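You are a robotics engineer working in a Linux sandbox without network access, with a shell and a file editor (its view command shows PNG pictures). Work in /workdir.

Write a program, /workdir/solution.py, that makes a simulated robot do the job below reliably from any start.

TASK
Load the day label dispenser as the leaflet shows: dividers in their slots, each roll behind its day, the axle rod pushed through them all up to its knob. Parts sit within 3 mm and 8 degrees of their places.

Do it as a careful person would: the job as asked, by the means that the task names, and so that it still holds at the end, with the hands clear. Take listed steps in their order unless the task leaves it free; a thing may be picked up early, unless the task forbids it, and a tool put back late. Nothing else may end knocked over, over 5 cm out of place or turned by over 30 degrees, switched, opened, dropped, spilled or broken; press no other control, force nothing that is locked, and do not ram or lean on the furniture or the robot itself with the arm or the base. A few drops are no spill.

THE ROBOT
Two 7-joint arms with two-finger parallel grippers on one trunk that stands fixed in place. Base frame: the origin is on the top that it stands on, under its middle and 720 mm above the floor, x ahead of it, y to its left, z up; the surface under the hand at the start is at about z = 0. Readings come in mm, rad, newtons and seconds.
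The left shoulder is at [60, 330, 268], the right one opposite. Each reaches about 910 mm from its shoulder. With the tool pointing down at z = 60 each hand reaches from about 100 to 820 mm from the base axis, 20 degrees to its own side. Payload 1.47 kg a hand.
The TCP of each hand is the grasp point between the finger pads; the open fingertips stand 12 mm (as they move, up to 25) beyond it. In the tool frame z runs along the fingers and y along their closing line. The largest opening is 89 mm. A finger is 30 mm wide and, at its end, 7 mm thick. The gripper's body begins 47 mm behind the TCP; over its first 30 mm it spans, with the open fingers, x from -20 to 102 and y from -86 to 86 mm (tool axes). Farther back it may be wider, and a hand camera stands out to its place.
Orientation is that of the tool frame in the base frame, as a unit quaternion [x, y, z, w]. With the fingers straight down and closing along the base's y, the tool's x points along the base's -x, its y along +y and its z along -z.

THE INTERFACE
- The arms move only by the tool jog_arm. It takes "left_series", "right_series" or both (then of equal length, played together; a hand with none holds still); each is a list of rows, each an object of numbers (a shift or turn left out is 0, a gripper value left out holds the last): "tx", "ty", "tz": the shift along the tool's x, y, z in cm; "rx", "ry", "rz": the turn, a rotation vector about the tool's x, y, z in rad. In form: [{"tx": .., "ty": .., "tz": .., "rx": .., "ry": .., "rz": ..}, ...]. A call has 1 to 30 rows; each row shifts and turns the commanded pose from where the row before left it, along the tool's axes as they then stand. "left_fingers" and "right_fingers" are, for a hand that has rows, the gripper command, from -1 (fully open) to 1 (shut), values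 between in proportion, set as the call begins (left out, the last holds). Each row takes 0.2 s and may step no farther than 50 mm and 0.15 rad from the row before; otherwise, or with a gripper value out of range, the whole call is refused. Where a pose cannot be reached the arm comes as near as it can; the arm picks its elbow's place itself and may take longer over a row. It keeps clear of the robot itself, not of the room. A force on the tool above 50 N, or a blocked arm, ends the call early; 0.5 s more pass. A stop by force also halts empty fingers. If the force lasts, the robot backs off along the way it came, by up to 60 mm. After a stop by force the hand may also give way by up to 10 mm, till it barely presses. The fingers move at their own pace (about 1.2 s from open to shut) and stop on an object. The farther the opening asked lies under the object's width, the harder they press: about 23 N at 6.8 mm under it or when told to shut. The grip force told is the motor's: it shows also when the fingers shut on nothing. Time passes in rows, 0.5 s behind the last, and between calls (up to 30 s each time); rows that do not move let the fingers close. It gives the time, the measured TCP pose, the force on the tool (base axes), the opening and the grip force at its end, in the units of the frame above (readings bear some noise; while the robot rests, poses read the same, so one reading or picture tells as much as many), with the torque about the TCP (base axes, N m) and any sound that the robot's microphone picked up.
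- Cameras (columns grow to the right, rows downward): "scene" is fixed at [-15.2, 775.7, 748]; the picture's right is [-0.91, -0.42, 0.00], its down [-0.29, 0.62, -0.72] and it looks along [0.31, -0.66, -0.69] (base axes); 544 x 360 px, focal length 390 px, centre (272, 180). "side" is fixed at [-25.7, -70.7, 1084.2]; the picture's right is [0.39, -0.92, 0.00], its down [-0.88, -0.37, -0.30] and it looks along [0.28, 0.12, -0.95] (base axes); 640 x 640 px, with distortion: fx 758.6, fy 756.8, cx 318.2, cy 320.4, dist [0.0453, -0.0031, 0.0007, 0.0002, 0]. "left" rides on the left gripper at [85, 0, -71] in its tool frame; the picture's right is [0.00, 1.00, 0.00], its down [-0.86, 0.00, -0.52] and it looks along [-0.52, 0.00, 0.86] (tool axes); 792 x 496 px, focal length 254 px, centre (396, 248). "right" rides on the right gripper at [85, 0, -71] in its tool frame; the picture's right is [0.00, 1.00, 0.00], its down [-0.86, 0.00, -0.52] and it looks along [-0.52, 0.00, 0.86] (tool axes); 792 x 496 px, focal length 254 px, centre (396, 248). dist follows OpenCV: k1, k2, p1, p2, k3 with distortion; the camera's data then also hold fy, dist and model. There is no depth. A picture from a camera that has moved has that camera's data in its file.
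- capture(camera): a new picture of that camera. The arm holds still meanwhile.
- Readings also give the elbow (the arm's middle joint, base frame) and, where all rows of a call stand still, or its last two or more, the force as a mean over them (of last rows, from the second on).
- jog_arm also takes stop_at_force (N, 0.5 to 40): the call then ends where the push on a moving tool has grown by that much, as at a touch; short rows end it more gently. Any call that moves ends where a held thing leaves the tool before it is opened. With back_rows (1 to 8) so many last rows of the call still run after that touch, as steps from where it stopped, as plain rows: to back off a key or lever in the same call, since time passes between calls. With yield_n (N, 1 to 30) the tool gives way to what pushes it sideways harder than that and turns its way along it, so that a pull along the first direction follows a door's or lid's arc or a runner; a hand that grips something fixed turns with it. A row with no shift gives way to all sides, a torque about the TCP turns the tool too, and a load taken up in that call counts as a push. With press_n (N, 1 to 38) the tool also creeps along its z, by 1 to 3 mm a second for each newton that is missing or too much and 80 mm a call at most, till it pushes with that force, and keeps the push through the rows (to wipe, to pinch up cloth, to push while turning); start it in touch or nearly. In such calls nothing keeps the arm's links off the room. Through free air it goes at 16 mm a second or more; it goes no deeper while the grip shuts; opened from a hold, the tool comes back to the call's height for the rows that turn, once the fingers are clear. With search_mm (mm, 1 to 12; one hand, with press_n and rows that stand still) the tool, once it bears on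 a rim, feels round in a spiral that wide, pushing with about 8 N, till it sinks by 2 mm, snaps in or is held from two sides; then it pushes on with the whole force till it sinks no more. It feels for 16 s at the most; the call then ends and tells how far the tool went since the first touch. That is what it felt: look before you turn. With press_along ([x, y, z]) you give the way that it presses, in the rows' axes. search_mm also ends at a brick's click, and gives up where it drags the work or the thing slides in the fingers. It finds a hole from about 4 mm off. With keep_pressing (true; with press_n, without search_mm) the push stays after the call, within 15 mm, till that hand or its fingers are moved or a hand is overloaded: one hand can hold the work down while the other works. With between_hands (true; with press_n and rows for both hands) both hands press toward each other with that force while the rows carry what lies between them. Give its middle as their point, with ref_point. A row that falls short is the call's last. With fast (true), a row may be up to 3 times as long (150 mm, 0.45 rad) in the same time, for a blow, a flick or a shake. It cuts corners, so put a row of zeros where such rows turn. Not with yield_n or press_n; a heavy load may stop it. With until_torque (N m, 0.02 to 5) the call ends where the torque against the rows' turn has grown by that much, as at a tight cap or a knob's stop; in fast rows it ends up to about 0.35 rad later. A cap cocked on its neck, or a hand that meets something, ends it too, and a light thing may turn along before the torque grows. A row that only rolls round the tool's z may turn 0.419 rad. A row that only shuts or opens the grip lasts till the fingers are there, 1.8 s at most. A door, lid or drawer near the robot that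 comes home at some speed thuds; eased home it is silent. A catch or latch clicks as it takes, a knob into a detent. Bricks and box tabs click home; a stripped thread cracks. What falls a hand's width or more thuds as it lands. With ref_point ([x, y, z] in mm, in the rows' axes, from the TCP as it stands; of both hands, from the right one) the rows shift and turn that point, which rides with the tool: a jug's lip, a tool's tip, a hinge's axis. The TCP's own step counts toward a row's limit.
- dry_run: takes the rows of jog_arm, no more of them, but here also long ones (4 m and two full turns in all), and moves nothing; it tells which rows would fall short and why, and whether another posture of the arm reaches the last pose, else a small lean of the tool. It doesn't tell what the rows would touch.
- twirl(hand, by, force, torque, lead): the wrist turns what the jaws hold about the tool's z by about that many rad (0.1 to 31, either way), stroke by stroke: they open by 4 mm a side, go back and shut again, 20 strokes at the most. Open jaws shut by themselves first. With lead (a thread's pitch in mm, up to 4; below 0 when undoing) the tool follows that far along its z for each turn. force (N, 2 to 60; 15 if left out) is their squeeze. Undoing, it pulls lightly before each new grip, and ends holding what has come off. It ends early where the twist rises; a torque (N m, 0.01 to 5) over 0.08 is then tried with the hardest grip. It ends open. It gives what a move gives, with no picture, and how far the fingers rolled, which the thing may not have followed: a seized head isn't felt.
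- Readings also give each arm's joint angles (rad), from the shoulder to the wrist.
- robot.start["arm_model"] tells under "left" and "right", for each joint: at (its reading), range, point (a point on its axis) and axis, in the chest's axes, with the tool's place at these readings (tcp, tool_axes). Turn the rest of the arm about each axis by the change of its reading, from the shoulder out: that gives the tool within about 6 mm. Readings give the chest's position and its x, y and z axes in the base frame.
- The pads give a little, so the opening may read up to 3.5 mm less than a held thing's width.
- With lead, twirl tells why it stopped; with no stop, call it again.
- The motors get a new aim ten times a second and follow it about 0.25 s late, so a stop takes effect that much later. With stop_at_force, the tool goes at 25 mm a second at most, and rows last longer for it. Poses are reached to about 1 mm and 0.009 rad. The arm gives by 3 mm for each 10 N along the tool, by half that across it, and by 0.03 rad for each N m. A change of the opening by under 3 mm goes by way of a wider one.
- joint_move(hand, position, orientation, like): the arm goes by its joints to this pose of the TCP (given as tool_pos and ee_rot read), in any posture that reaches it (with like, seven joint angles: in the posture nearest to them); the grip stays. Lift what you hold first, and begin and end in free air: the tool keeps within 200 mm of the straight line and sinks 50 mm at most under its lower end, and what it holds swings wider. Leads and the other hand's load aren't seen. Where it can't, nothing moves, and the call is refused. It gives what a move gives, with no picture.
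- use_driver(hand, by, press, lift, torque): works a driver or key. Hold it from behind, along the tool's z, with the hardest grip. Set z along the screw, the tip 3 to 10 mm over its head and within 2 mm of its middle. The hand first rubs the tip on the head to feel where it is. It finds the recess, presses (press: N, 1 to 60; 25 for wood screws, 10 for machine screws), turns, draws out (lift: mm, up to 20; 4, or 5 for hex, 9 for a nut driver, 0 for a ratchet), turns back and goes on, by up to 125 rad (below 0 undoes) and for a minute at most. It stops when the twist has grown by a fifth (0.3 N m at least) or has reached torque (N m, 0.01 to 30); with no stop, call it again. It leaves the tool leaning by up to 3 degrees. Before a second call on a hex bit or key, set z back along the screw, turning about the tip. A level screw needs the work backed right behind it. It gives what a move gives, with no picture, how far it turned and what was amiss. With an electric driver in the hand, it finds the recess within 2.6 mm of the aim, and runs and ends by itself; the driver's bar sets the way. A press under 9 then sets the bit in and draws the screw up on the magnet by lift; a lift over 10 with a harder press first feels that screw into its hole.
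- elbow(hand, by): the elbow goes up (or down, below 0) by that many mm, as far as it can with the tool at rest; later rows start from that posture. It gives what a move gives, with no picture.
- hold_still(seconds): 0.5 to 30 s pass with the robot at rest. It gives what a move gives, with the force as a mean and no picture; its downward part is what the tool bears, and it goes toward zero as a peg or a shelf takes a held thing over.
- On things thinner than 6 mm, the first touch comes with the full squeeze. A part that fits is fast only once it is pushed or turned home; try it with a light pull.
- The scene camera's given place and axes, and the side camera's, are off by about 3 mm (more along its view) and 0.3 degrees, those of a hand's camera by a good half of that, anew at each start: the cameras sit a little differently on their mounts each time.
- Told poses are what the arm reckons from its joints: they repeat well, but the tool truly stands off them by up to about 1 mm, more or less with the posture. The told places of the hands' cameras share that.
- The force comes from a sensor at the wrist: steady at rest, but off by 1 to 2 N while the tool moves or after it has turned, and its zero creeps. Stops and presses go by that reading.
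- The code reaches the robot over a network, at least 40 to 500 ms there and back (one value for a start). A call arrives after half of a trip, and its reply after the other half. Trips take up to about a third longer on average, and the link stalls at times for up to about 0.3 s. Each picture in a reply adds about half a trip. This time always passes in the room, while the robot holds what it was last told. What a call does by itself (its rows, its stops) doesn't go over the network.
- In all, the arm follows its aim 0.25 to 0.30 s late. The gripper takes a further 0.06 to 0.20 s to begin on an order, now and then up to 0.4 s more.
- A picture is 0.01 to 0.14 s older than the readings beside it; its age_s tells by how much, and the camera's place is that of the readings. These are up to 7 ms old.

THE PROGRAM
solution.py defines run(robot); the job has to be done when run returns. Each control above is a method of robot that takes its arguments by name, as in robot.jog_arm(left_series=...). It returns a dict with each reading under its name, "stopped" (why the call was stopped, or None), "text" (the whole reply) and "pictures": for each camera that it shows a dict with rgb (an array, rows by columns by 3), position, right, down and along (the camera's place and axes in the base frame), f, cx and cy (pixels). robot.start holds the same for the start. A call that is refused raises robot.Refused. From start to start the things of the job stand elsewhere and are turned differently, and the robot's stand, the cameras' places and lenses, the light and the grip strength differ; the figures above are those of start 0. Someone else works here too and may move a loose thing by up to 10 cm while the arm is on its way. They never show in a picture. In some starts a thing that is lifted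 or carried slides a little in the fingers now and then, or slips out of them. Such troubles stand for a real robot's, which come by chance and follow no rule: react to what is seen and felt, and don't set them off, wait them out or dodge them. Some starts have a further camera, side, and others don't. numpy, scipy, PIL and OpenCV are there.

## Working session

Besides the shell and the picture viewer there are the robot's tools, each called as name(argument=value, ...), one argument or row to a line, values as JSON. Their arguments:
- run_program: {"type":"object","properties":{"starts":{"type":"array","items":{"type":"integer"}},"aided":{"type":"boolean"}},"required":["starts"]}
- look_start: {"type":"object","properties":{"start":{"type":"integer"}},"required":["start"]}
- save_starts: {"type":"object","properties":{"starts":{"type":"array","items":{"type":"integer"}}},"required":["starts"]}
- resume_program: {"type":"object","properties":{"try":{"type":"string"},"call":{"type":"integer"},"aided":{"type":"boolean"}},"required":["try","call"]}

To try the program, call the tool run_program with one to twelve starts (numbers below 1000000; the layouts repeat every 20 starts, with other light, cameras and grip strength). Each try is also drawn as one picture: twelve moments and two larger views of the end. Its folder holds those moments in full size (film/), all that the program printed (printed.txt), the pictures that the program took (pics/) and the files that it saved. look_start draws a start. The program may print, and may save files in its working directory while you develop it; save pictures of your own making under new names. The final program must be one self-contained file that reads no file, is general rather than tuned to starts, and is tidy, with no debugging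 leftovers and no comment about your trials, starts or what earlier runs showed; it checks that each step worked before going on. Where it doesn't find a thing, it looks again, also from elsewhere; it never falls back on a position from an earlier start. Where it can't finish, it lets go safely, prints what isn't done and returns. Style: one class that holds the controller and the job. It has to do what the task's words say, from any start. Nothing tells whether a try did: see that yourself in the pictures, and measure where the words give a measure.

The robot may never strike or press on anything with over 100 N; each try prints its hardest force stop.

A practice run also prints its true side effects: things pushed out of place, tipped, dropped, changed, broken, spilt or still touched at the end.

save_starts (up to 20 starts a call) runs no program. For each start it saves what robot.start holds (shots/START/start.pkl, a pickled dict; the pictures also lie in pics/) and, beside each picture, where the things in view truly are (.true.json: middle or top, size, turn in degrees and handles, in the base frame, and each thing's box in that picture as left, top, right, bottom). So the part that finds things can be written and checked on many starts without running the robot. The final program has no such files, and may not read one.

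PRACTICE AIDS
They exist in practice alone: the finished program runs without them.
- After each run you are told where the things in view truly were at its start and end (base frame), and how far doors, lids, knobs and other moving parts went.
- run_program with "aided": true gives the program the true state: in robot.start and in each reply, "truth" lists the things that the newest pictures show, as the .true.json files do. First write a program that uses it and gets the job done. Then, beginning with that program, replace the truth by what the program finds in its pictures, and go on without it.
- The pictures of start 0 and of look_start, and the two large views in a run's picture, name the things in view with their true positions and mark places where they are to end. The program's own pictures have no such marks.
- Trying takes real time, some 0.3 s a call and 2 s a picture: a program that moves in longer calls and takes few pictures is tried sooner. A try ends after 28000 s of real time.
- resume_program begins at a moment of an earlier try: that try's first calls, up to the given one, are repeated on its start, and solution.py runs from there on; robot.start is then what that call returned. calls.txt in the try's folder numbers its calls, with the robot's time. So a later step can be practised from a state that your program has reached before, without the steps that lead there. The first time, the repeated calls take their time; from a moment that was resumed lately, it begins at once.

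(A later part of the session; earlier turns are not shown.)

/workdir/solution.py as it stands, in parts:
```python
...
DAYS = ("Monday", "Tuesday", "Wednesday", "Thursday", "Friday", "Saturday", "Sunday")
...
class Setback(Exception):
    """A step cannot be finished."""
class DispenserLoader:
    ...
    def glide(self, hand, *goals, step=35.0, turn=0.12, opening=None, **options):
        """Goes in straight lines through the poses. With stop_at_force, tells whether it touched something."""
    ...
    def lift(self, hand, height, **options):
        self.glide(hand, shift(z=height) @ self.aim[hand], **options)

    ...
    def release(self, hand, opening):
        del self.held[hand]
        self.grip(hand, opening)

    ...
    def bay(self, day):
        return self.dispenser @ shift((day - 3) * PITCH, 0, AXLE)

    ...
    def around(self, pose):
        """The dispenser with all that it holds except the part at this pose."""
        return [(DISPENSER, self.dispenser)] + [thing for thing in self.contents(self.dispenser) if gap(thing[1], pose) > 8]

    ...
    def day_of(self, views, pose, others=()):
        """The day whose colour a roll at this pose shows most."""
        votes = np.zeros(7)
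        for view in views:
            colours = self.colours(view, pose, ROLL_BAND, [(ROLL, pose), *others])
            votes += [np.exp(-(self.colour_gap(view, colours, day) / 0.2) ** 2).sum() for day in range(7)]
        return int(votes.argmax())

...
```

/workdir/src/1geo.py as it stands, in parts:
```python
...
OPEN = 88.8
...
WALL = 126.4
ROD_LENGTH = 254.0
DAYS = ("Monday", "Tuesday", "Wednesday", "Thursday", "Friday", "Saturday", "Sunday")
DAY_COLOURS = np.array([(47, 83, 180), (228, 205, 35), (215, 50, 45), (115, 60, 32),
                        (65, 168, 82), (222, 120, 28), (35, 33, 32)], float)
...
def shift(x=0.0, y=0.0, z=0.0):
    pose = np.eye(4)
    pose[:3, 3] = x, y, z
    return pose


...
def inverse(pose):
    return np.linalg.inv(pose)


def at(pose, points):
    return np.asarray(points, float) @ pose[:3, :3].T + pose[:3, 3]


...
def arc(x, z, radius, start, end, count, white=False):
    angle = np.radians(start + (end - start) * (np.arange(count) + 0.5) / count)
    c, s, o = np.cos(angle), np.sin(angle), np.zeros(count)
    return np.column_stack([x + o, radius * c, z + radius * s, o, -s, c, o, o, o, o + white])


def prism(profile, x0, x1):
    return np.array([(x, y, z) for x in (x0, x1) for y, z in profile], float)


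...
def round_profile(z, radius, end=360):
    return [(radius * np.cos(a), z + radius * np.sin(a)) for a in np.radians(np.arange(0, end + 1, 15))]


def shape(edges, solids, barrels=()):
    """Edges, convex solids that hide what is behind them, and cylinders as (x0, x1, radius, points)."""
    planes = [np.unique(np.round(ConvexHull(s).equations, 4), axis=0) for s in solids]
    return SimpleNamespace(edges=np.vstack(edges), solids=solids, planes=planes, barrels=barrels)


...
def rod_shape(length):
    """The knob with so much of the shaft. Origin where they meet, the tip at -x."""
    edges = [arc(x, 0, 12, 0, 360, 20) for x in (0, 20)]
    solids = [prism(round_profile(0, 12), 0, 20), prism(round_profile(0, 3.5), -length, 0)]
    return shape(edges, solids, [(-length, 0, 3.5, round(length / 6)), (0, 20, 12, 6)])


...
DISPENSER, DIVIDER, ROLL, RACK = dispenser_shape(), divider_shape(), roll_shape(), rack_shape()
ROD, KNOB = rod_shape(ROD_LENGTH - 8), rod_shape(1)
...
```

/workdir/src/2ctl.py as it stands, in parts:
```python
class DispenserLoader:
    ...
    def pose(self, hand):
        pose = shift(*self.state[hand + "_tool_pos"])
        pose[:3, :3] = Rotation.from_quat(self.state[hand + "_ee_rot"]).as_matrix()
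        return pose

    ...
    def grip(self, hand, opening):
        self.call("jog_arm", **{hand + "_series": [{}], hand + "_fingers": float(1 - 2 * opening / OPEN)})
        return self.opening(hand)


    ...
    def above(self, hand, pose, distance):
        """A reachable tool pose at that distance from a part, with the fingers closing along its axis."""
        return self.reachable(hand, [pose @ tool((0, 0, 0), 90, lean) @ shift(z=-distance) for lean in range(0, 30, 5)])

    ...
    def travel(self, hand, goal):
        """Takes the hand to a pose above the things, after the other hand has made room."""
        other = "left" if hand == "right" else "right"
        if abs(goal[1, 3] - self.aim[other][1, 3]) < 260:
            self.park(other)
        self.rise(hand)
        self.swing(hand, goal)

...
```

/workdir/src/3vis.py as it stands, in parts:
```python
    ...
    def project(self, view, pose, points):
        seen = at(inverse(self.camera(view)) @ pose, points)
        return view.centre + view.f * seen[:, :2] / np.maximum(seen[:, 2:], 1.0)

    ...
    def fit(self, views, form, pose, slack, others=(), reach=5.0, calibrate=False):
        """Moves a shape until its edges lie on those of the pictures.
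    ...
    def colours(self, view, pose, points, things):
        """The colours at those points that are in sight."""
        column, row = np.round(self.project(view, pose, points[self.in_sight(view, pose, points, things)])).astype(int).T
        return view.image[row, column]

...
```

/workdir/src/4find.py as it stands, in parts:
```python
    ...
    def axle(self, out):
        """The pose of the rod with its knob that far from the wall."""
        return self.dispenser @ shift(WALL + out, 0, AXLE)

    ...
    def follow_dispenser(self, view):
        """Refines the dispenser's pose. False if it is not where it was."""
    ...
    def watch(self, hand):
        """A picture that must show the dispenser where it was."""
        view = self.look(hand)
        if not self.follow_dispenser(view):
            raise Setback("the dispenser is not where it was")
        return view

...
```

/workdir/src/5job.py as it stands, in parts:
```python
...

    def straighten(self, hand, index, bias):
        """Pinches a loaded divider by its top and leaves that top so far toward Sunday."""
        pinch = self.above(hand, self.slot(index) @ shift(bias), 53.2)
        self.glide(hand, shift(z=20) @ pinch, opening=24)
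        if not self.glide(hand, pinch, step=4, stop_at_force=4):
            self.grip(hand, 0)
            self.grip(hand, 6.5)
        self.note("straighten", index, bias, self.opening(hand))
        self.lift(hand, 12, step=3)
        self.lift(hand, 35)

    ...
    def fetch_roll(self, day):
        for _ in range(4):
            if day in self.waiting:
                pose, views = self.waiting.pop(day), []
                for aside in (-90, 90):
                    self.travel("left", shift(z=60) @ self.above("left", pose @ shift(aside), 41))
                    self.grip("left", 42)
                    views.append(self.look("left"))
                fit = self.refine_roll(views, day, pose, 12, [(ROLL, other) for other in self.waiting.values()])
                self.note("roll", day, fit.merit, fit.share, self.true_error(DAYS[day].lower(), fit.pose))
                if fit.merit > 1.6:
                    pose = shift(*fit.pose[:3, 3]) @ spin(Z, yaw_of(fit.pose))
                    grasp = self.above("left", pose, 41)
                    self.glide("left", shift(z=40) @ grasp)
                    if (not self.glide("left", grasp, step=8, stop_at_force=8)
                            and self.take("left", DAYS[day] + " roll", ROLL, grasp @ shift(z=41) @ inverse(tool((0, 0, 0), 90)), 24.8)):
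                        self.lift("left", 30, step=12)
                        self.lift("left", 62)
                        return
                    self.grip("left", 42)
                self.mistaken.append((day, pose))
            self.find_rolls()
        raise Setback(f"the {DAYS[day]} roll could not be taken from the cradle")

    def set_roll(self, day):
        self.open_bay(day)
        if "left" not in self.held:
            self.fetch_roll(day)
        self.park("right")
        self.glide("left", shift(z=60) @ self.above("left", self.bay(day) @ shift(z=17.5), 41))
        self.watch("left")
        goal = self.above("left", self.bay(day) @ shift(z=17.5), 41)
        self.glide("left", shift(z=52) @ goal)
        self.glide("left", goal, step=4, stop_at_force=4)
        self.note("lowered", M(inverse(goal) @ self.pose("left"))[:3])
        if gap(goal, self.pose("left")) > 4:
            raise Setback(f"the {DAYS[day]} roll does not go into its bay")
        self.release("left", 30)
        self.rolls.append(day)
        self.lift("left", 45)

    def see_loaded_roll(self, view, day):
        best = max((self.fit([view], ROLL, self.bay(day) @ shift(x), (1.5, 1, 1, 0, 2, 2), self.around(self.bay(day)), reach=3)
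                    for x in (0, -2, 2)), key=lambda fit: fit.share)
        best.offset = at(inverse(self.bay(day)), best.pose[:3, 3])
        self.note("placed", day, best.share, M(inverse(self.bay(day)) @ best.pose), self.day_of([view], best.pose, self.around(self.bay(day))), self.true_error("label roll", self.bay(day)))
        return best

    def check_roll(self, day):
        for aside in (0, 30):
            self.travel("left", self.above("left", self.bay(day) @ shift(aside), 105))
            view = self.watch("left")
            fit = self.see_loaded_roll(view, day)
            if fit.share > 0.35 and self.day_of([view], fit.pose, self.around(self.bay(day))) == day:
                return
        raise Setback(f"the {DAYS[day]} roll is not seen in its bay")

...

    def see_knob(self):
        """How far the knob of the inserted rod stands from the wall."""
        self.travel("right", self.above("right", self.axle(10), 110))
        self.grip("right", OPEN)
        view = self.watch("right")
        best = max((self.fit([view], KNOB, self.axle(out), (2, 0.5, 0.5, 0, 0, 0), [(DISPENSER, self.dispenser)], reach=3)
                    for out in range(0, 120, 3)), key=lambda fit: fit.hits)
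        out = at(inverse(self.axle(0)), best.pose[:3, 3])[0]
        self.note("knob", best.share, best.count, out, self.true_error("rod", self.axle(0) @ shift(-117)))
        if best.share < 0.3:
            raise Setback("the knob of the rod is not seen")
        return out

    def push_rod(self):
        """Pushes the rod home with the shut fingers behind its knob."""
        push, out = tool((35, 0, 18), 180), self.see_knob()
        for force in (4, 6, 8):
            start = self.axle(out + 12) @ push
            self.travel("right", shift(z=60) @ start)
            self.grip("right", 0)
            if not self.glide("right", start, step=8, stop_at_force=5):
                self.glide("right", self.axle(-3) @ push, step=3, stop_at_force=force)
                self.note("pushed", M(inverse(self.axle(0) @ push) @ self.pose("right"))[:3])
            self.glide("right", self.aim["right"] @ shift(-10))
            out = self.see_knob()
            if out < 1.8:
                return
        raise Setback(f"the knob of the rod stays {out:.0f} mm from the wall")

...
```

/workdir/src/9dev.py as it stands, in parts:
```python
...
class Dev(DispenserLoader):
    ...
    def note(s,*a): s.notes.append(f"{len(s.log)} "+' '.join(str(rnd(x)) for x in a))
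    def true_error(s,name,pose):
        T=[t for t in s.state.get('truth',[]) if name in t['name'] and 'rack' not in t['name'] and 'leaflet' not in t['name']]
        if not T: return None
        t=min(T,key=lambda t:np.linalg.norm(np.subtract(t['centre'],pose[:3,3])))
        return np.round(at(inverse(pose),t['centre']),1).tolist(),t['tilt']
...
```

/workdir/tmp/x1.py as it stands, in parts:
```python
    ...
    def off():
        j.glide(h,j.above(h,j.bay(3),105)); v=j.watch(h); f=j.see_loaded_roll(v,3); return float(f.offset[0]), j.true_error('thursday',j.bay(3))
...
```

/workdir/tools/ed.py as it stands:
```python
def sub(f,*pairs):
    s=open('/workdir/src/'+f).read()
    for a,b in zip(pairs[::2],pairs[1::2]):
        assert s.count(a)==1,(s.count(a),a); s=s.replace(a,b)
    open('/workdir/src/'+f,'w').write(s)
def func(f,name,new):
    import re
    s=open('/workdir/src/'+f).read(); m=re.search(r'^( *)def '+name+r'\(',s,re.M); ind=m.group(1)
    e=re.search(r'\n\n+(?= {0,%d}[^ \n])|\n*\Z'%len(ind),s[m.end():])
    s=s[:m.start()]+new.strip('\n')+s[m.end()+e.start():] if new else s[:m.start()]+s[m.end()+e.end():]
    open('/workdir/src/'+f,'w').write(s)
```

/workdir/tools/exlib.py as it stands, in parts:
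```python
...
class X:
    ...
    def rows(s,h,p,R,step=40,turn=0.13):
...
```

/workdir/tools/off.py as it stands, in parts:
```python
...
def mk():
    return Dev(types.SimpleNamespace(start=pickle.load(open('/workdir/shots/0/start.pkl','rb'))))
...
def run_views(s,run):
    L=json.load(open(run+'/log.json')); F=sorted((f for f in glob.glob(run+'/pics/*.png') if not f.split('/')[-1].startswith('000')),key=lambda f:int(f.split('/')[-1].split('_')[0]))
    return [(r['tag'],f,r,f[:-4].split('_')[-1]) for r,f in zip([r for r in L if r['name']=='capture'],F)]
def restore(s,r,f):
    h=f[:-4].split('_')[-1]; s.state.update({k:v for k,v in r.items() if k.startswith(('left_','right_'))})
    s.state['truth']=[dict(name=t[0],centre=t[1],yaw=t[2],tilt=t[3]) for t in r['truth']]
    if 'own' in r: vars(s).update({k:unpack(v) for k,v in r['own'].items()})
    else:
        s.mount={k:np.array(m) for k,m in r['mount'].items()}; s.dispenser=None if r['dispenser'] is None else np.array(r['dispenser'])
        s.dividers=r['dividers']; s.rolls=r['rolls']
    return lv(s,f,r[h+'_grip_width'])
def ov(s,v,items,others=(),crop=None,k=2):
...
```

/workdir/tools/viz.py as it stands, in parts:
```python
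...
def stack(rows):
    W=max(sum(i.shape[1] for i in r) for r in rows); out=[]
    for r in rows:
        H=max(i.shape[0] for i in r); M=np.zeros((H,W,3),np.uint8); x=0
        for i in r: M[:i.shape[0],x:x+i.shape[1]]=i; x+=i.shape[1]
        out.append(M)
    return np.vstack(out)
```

resume_program(
  try="017_start55",
  call=245,
  aided=true,
)

```text
start 55: the program ran to its end; ended at 532 s after 66 calls; force stops 0; side effects: none; picture: runs/018_start55/film.png
truly, at the start (base frame, mm): label dispenser middle [172.0, 132.0, 40.0], turned -78.0 degrees; monday label roll middle [297.0, 443.0, 35.0], turned -6.0 degrees; tuesday label roll middle [187.0, 397.0, 35.0], turned -6.0 degrees; wednesday label roll middle [284.0, 328.0, 35.0], turned -6.0 degrees; thursday label roll middle [200.0, 512.0, 35.0], turned -6.0 degrees; friday label roll middle [290.0, 386.0, 35.0], turned -6.0 degrees; saturday label roll middle [181.0, 339.0, 35.0], turned -6.0 degrees; sunday label roll middle [193.0, 455.0, 35.0], turned -6.0 degrees; divider middle [213.0, -74.0, 38.0], turned -90.0 degrees; divider middle [213.0, -114.0, 38.0], turned -90.0 degrees; divider middle [213.0, -154.0, 38.0], turned -90.0 degrees; divider middle [213.0, -194.0, 38.0], turned -90.0 degrees; divider middle [213.0, -234.0, 38.0], turned -90.0 degrees; divider middle [213.0, -274.0, 38.0], turned -90.0 degrees; axle rod middle [309.0, -174.0, 28.0], turned -180.0 degrees; day label leaflet middle [490.0, 134.0, 133.0], turned -87.0 degrees
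truly, at the end (base frame, mm): label dispenser middle [235.0, 137.0, 40.0], turned -90.0 degrees; monday label roll middle [240.0, 238.0, 47.0], turned -180.0 degrees; tuesday label roll middle [240.0, 204.0, 47.0], turned 1.0 degrees; wednesday label roll middle [239.0, 170.0, 47.0], turned 1.0 degrees; thursday label roll middle [240.0, 136.0, 47.0], turned -180.0 degrees; friday label roll middle [290.0, 386.0, 35.0], turned -6.0 degrees; saturday label roll middle [181.0, 339.0, 35.0], turned -6.0 degrees; sunday label roll middle [193.0, 455.0, 35.0], turned -6.0 degrees; divider middle [239.0, 221.0, 50.0], turned -90.0 degrees; divider middle [240.0, 187.0, 50.0], turned -90.0 degrees; divider middle [240.0, 154.0, 50.0], turned -90.0 degrees; divider middle [240.0, 119.0, 50.0], turned -89.0 degrees; divider middle [241.0, 87.0, 50.0], turned -90.0 degrees; divider middle [241.0, 52.0, 50.0], turned -90.0 degrees; axle rod middle [309.0, -175.0, 28.0], turned -180.0 degrees; day label leaflet middle [490.0, 134.0, 133.0], turned -87.0 degrees
-3.1 ([-3.8, -1.3, -0.0], 90)
(0, 1, 2, None) 3.0 (np.float64(98.2), [-0.3, -0.2, 0.7], [-0.5, 0.6, 2.2], ([-2.8, -1.3, -0.0], 87)) -> -3.1 ([-3.7, -1.4, -0.2], 90)
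(0, 1, 2, 4) 3.0 (np.float64(98.4), [0.1, -0.2, 0.8], [0.1, 1.8, 7.0], ([-1.7, -0.4, 0.8], 86)) -> -3.2 ([-3.7, -1.4, -0.2], 90)
(6, 2, 2, None) 3.0 (np.float64(98.2), [0.0, 0.0, 0.5], [-0.2, 0.0, 0.1], ([-3.7, -1.4, -0.2], 90)) -> -3.2 ([-3.9, -1.4, 0.1], 90)
(6, 2, 2, 4) 3.0 (np.float64(98.2), [-0.1, 0.3, 1.1], [1.7, 0.6, 3.5], ([-0.9, -1.4, 0.1], 90)) -> -0.3 ([-0.9, 0.6, 0.1], 90)
(10, 1, 2, 3) 3.0 (np.float64(98.1), [-0.2, 0.3, 0.3], [-0.1, 0.6, 0.9], ([0.1, 0.6, -0.9], 90)) -> 0.4 ([0.1, 0.6, 0.1], 90)
(4, 4, 2, 3) -3.0 (np.float64(97.4), [-0.4, 0.3, 0.5], [0.3, 0.1, 3.4], ([-2.9, -1.4, 0.1], 90)) -> -2.3 ([-2.8, -0.5, 0.1], 90)
(0, 1, 4, None) 3.0 (np.float64(97.4), [0.0, 0.0, 0.1], [-0.2, 0.4, 0.9], ([-0.8, 0.5, 0.1], 88)) -> -1.1 ([-1.8, 0.5, 0.1], 90)
(8, 2, 1.5, 2) 3.0 (np.float64(97.1), [-0.1, 0.1, 0.5], [0.6, 0.8, 2.7], ([0.2, -0.5, -0.9], 90)) -> 1.0 ([0.1, -0.4, 0.1], 90)
DONE
```

```bash
cd /workdir; cat > tmp/a.py <<'E'
exec(open('/workdir/tools/off.py').read())
s=mk(); rows=[]
for st in (63,66,58):
    V=[x for x in run_views(s,f'runs/017_start{st}') if 'see_knob' in x[0]]; row=[]
    for tag,f,r,h in V[:2]:
        v=restore(s,r,f); s.follow_dispenser(v); out=s.true_error('rod',s.axle(0)@shift(-115))[0][0]; u=s.project(v,s.axle(10),[[0,0,0]])[0]
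        row.append(ov(s,v,[(KNOB,s.axle(out))],[(DISPENSER,s.dispenser)],(u[0]-90,u[1]-50,u[0]+110,u[1]+50),3))
    rows.append(row)
cv2.imwrite('tmp/m.png',stack(rows))
E
python3 tmp/a.py
```

```text
(no output)
```

View /workdir/tmp/m.png

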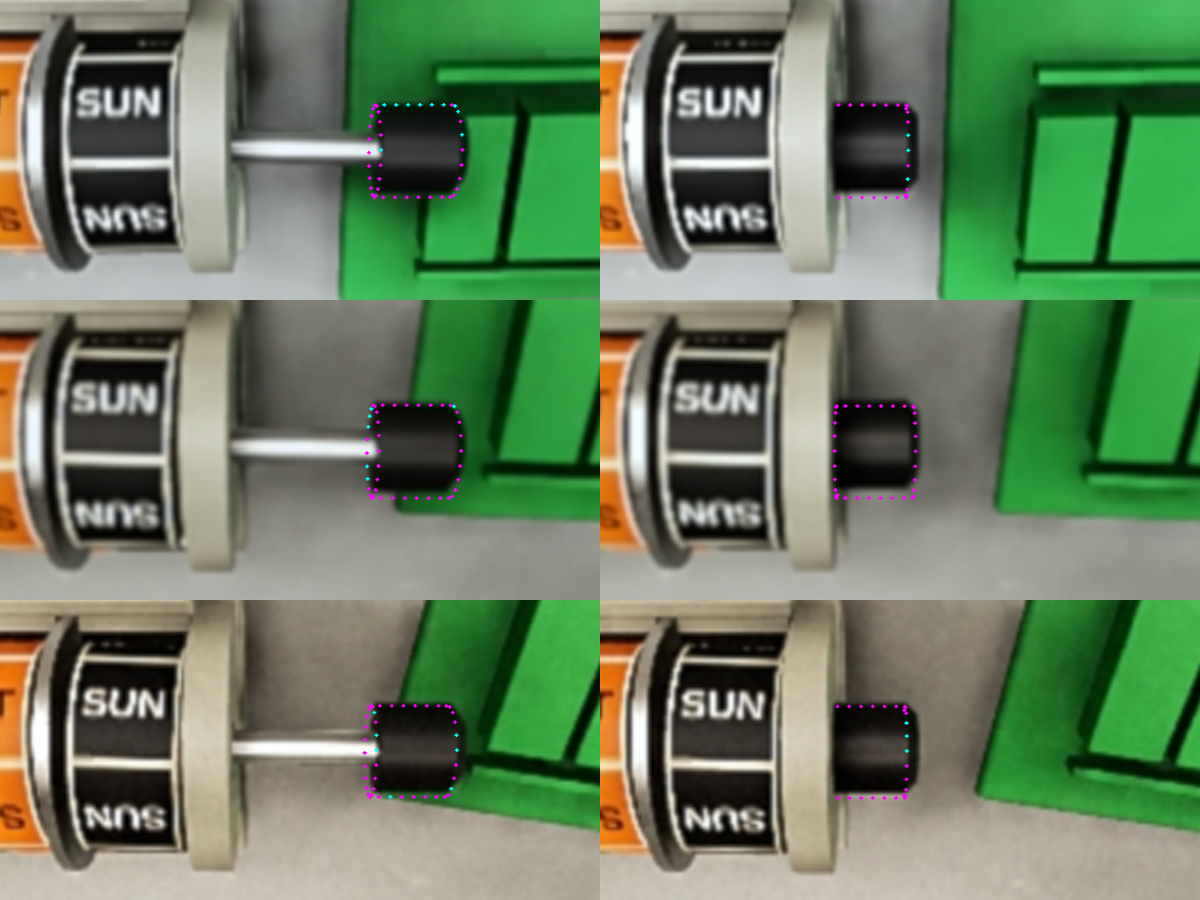

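```bash
cd /workdir; cat > tmp/e.py <<'E'
import sys; sys.path.insert(0,'/workdir/tools')
from ed import *
sub('1geo.py','''    edges = [arc(x, 0, 12, 0, 360, 20) for x in (0, 20)]
    solids = [prism(round_profile(0, 12), 0, 20), prism(round_profile(0, 3.5), -length, 0)]
    return shape(edges, solids, [(-length, 0, 3.5, round(length / 6)), (0, 20, 12, 6)])''',
'''    edges = [arc(x, 0, radius, 0, 360, 20) for x, radius in ((0, 11.3), (20.2, 10.5))]
    solids = [prism(round_profile(0, 11), 0, 20), prism(round_profile(0, 3.5), -length, 0)]
    return shape(edges, solids, [(-length, 0, 3.5, round(length / 6)), (0, 18, 11.4, 8)])''',
'''ROD_LENGTH = 254.0
''','''ROD_LENGTH = 254.0
ROLL_GRIP = 30.0
''')
func('5job.py','see_knob','''
    def see_knob(self):
        """How far the black knob of the inserted rod stands from the wall."""
        self.travel("right", self.above("right", self.axle(10), 110))
        self.grip("right", OPEN)
        return self.knob_in(self.watch("right"))

    def knob_in(self, view):
        face = np.array([(x, y, 0) for x in np.arange(0.5, 20) for y in (-8, -6, 6, 8)])
        outs = np.arange(0, 120.0)
        brightness = [np.log(self.colours(view, self.axle(out), face, []).max(1) + 20).mean() for out in outs]
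        best = max((self.fit([view], KNOB, self.axle(outs[np.argmin(brightness)] + x), (2, 1.5, 1, 0, 0, 0),
                             [(DISPENSER, self.dispenser)], reach=3) for x in (0, -2, 2)), key=lambda fit: fit.hits)
        out = at(inverse(self.axle(0)), best.pose[:3, 3])[0]
        self.note("knob", best.share, best.count, outs[np.argmin(brightness)], np.exp(min(brightness)) - 20, out, self.true_error("rod", self.axle(0) @ shift(-115)))
        return out
''')
E
python3 tmp/e.py; cat > tmp/a.py <<'E'
exec(open('/workdir/tools/off.py').read())
s=mk()
for run in sorted(glob.glob('runs/017*')):
    for tag,f,r,h in [x for x in run_views(s,run) if 'see_knob' in x[0]][:2]:
        v=restore(s,r,f); s.follow_dispenser(v); s.knob_in(v); print(run[-2:],s.notes[-1])
E
python3 tmp/a.py
```

```text
55 0 knob 0.52 46 40.0 18.52 39.59 [[38.5, 1.2, -2.1], 89]
55 0 knob 0.58 43 0.0 13.91 -0.04 [[-0.3, 1.1, -0.9], 90]
56 0 knob 0.43 46 41.0 10.97 39.46 [[39.2, 0.9, -1.9], 89]
56 0 knob 0.43 42 1.0 6.52 -0.08 [[0.1, 1.9, -0.7], 90]
57 0 knob 0.48 46 39.0 15.06 40.08 [[39.9, 0.8, -1.4], 89]
57 0 knob 0.43 42 1.0 13.47 0.05 [[1.1, 1.5, -0.3], 90]
58 0 knob 0.59 46 39.0 20.72 37.22 [[36.1, 0.2, -1.8], 89]
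58 0 knob 0.5 42 0.0 15.15 -0.17 [[-1.2, 0.3, -0.7], 90]
59 0 knob 0.61 46 41.0 16.47 39.73 [[40.1, 0.8, -0.7], 89]
59 0 knob 0.62 42 1.0 9.61 0.02 [[1.0, 1.8, 0.4], 90]
60 0 knob 0.63 46 40.0 21.47 39.98 [[39.9, -0.7, -2.1], 89]
60 0 knob 0.62 42 1.0 19.66 -0.36 [[1.0, 0.3, -1.0], 90]
61 0 knob 0.57 46 38.0 13.65 36.75 [[36.1, 1.3, -1.5], 89]
61 0 knob 0.43 42 0.0 9.51 0.04 [[0.3, 1.2, -0.7], 90]
62 0 knob 0.5 46 40.0 25.25 39.53 [[39.9, 1.1, -2.6], 89]
62 0 knob 0.57 42 0.0 17.54 -0.2 [[0.3, 1.4, -1.5], 90]
63 0 knob 0.57 46 38.0 19.53 37.58 [[36.9, 1.0, -2.0], 89]
63 0 knob 0.52 42 0.0 15.88 1.39 [[-1.0, -0.0, -1.0], 90]
64 0 knob 0.57 46 39.0 25.14 39.01 [[39.5, 1.2, -2.1], 89]
64 0 knob 0.48 42 1.0 20.29 -0.03 [[0.5, 1.7, -1.2], 90]
66 0 knob 0.65 46 38.0 17.73 36.67 [[36.2, 0.8, -3.0], 89]
66 0 knob 0.5 42 1.0 15.3 1.32 [[0.7, 1.1, -1.9], 90]
```

```bash
cd /workdir; cat > tmp/e.py <<'E'
import sys; sys.path.insert(0,'/workdir/tools')
from ed import *
sub('5job.py','''        return self.knob_in(self.watch("right"))

    def knob_in(self, view):
''','''        view = self.watch("right")
''','''self.true_error("rod", self.axle(0) @ shift(-115)))
        return out''','''self.true_error("rod", self.axle(0) @ shift(-115)))
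        if best.share < 0.25 or min(brightness) > np.log(80):
            raise Setback("the knob of the rod is not seen")
        return out''','''self.axle(-3) @ push''','''self.axle(-6) @ push''','''            if out < 1.8:''','''            if out < 2.5:''',
'''self.travel("left", shift(z=60) @ self.above("left", pose @ shift(aside), 41))''','''self.travel("left", shift(z=60) @ self.above("left", pose @ shift(aside), 41))''',
'''                    grasp = self.above("left", pose, 41)
                    self.glide("left", shift(z=40) @ grasp)''','''                    grasp = self.above("left", pose, ROLL_GRIP)
                    self.glide("left", shift(z=50) @ grasp)''',
'''grasp @ shift(z=41) @ inverse''','''grasp @ shift(z=ROLL_GRIP) @ inverse''',
'''                        self.lift("left", 30, step=12)
                        self.lift("left", 62)''','''                        self.lift("left", 36, step=12)
                        self.lift("left", 65)''',
'''        self.glide("left", shift(z=60) @ self.above("left", self.bay(day) @ shift(z=17.5), 41))
        self.watch("left")
        goal = self.above("left", self.bay(day) @ shift(z=17.5), 41)
        self.glide("left", shift(z=52) @ goal)
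''','''        drop = shift(z=58.5 - ROLL_GRIP)
        self.glide("left", shift(z=60) @ self.above("left", self.bay(day) @ drop, ROLL_GRIP))
        self.watch("left")
        goal = self.above("left", self.bay(day) @ drop, ROLL_GRIP)
        self.glide("left", shift(z=50) @ goal)
''','''self.release("left", 30)''','''self.release("left", 28.5)''')
func('5job.py','check_roll','''
    def ease_roll(self, day, offset):
        """Eases a loaded roll to the middle of its bay by rocking it under the fingertips."""
        start = self.above("left", self.bay(day) @ shift(np.clip(offset, -3, 3)), 52)
        self.glide("left", shift(z=12) @ start, opening=0)
        self.grip("left", 0)
        self.glide("left", shift(z=-3) @ start, step=1.5, stop_at_force=2)
        touch, axes = self.aim["left"], self.dispenser[:3, :3]
        self.glide("left", *[shift(*axes @ (-offset * k / 4, 6 * (k % 2), 0)) @ touch for k in range(1, 5)], step=2, press_n=3)
        self.note("ease", day, offset)
        self.lift("left", 15, step=5)

    def check_roll(self, day):
        """Makes sure that the day's roll sits in the middle of its bay."""
        for aside in (0, 20, -20, 0, 20):
            self.travel("left", self.above("left", self.bay(day) @ shift(aside), 105))
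            self.grip("left", 30)
            view = self.watch("left")
            fit = self.see_loaded_roll(view, day)
            if fit.share > 0.35 and self.day_of([view], fit.pose, self.around(self.bay(day))) == day:
                if abs(fit.offset[0]) < 1.6:
                    return
                self.ease_roll(day, fit.offset[0])
        raise Setback(f"the {DAYS[day]} roll does not sit in its bay")
''')
sub('5job.py','''for x in (0, -2, 2)), key=lambda fit: fit.share)
        best.offset = at(inverse(self.bay''','''for x in (0, -2, 2, -4, 4)), key=lambda fit: fit.share)
        best.offset = at(inverse(self.bay''')
E
python3 tmp/e.py; cat src/[1-9]*.py > solution.py; for s in 62 63; do grep -E " (divider left|straighten)" runs/017_start$s/notes.txt | cut -c1-100 | awk '{printf "%s;", $0} END {print ""}' | sed 's/divider left/D/g; s/straighten/STR/g' | tr ';' '\n' | grep -B1 -A2 STR | head -40; done
```

```text
242 D 3 0.75 [-2.1, 0.0, -0.1] -4.33 [[-2.6, 0.5, 0.2], 3]
246 STR 2 -0.5 5.6
252 STR 3 0.5 6.0
256 D 2 0.72 [-0.6, 0.0, -0.0] -0.97 [[-0.7, 0.7, 0.3], 0]
256 D 3 0.77 [2.8, 0.0, -0.0] 7.02 [[2.5, 0.5, -0.7], 8]
--
277 D 4 0.76 [-0.4, 0.4, -0.2] -0.5 [[-1.1, 0.6, 0.5], 0]
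281 STR 3 -0.5 6.0
285 D 3 0.75 [1.6, -0.0, -0.0] 3.98 [[-1.4, 0.4, 0.6], 0]
285 D 4 0.77 [-0.4, -0.1, -0.0] -0.43 [[-1.2, 0.2, 0.6], 0]
289 STR 3 -1.2 5.6
293 D 3 0.72 [1.9, -0.0, -0.1] 4.34 [[-0.2, 0.7, 0.7], 0]
293 D 4 0.7 [-0.4, 0.1, 0.1] -0.64 [[-1.0, 0.6, 0.7], 0]
297 STR 3 -1.9 6.4
301 D 3 0.77 [0.1, 0.0, 0.0] -0.04 [[-0.4, 0.6, 0.5], 0]
301 D 4 0.66 [-0.4, 0.1, -0.1] -0.49 [[-1.2, 0.5, 0.5], 0]
--
322 D 5 0.71 [-0.2, 0.3, -0.3] -0.23 [[-0.9, 0.3, 0.6], 0]
326 STR 4 -0.5 6.4
330 D 4 0.69 [-0.5, 0.1, 0.0] -0.42 [[-1.3, 0.6, 0.6], 0]
330 D 5 0.69 [-0.4, 0.1, 0.1] -0.65 [[-1.1, 0.5, 0.6], 0]
--
376 D 2 0.69 [2.0, 0.4, -0.3] 5.06 [[2.3, 0.9, -0.6], 6]
380 STR 2 -0.0 6.8
384 D 2 0.64 [2.1, 0.0, -0.2] 5.33 [[2.6, 0.8, -0.5], 6]
388 STR 2 -0.7 6.4
392 D 2 0.73 [-0.4, 0.1, -0.0] -0.93 [[-0.6, 0.9, 0.3], 0]
394 D 3 0.76 [0.2, 0.0, 0.0] 0.01 [[-0.5, 0.6, 0.4], 0]
184 D 1 0.78 [0.5, 0.1, -0.2] 0.58 [[0.8, -1.2, 0.3], 0]
188 STR 0 -0.5 6.0
192 D 0 0.77 [-1.5, 0.2, 0.1] -3.12 [[-1.4, -0.3, 0.3], 3]
192 D 1 0.68 [-1.3, -0.0, -0.0] -3.08 [[0.8, -1.2, 0.3], 0]
196 STR 1 1.2 5.6
200 D 0 0.72 [-1.5, 0.1, 0.1] -3.12 [[-1.4, -0.2, 0.3], 3]
200 D 1 0.78 [-1.5, -0.0, -0.0] -3.37 [[0.8, -1.2, 0.3], 0]
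204 STR 1 1.9 6.9
208 D 0 0.71 [-1.5, 0.1, -0.2] -3.28 [[-1.3, -0.3, 0.3], 3]
208 D 1 0.81 [2.2, -0.2, -0.2] 5.12 [[2.9, -1.3, -0.7], 5]
--
229 D 2 0.72 [0.4, 0.4, -0.2] 0.35 [[0.9, -0.5, 0.5], 0]
233 STR 1 -0.5 6.4
237 D 1 0.85 [2.6, -0.0, -0.1] 6.35 [[2.6, -1.5, -0.6], 7]
237 D 2 0.72 [0.3, 0.2, 0.0] 0.32 [[0.8, -0.4, 0.4], 0]
241 STR 1 -1.2 5.6
245 D 1 0.61 [3.6, -0.1, -0.2] 7.26 [[3.6, -1.4, -0.6], 8]
245 D 2 0.77 [0.4, 0.2, -0.0] 0.36 [[0.8, -0.4, 0.4], 0]
249 STR 1 -1.9 7.1
253 D 1 0.82 [-1.6, -0.0, -0.1] -3.45 [[-1.4, -1.4, 0.5], 3]
253 D 2 0.78 [0.4, 0.1, 0.0] 0.37 [[0.8, -0.4, 0.5], 0]
--
295 D 4 0.7 [-2.8, 0.3, -0.5] -7.32 [[-2.7, -0.4, -0.6], 8]
299 STR 4 0.5 7.1
303 D 3 0.77 [-0.5, 0.1, 0.1] -0.51 [[0.2, -0.5, 0.5], 0]
303 D 4 0.83 [2.1, 0.1, -0.0] 4.15 [[2.4, -0.5, 0.5], 4]
--
324 D 5 0.68 [0.3, 0.3, -0.4] 0.4 [[0.8, -0.3, 0.6], 0]
328 STR 4 -0.5 7.1
332 D 4 0.86 [-1.7, 0.2, -0.5] -4.31 [[-1.5, -0.2, -0.5], 4]
332 D 5 0.72 [0.3, 0.2, -0.0] 0.25 [[0.7, -0.2, 0.5], 0]
```

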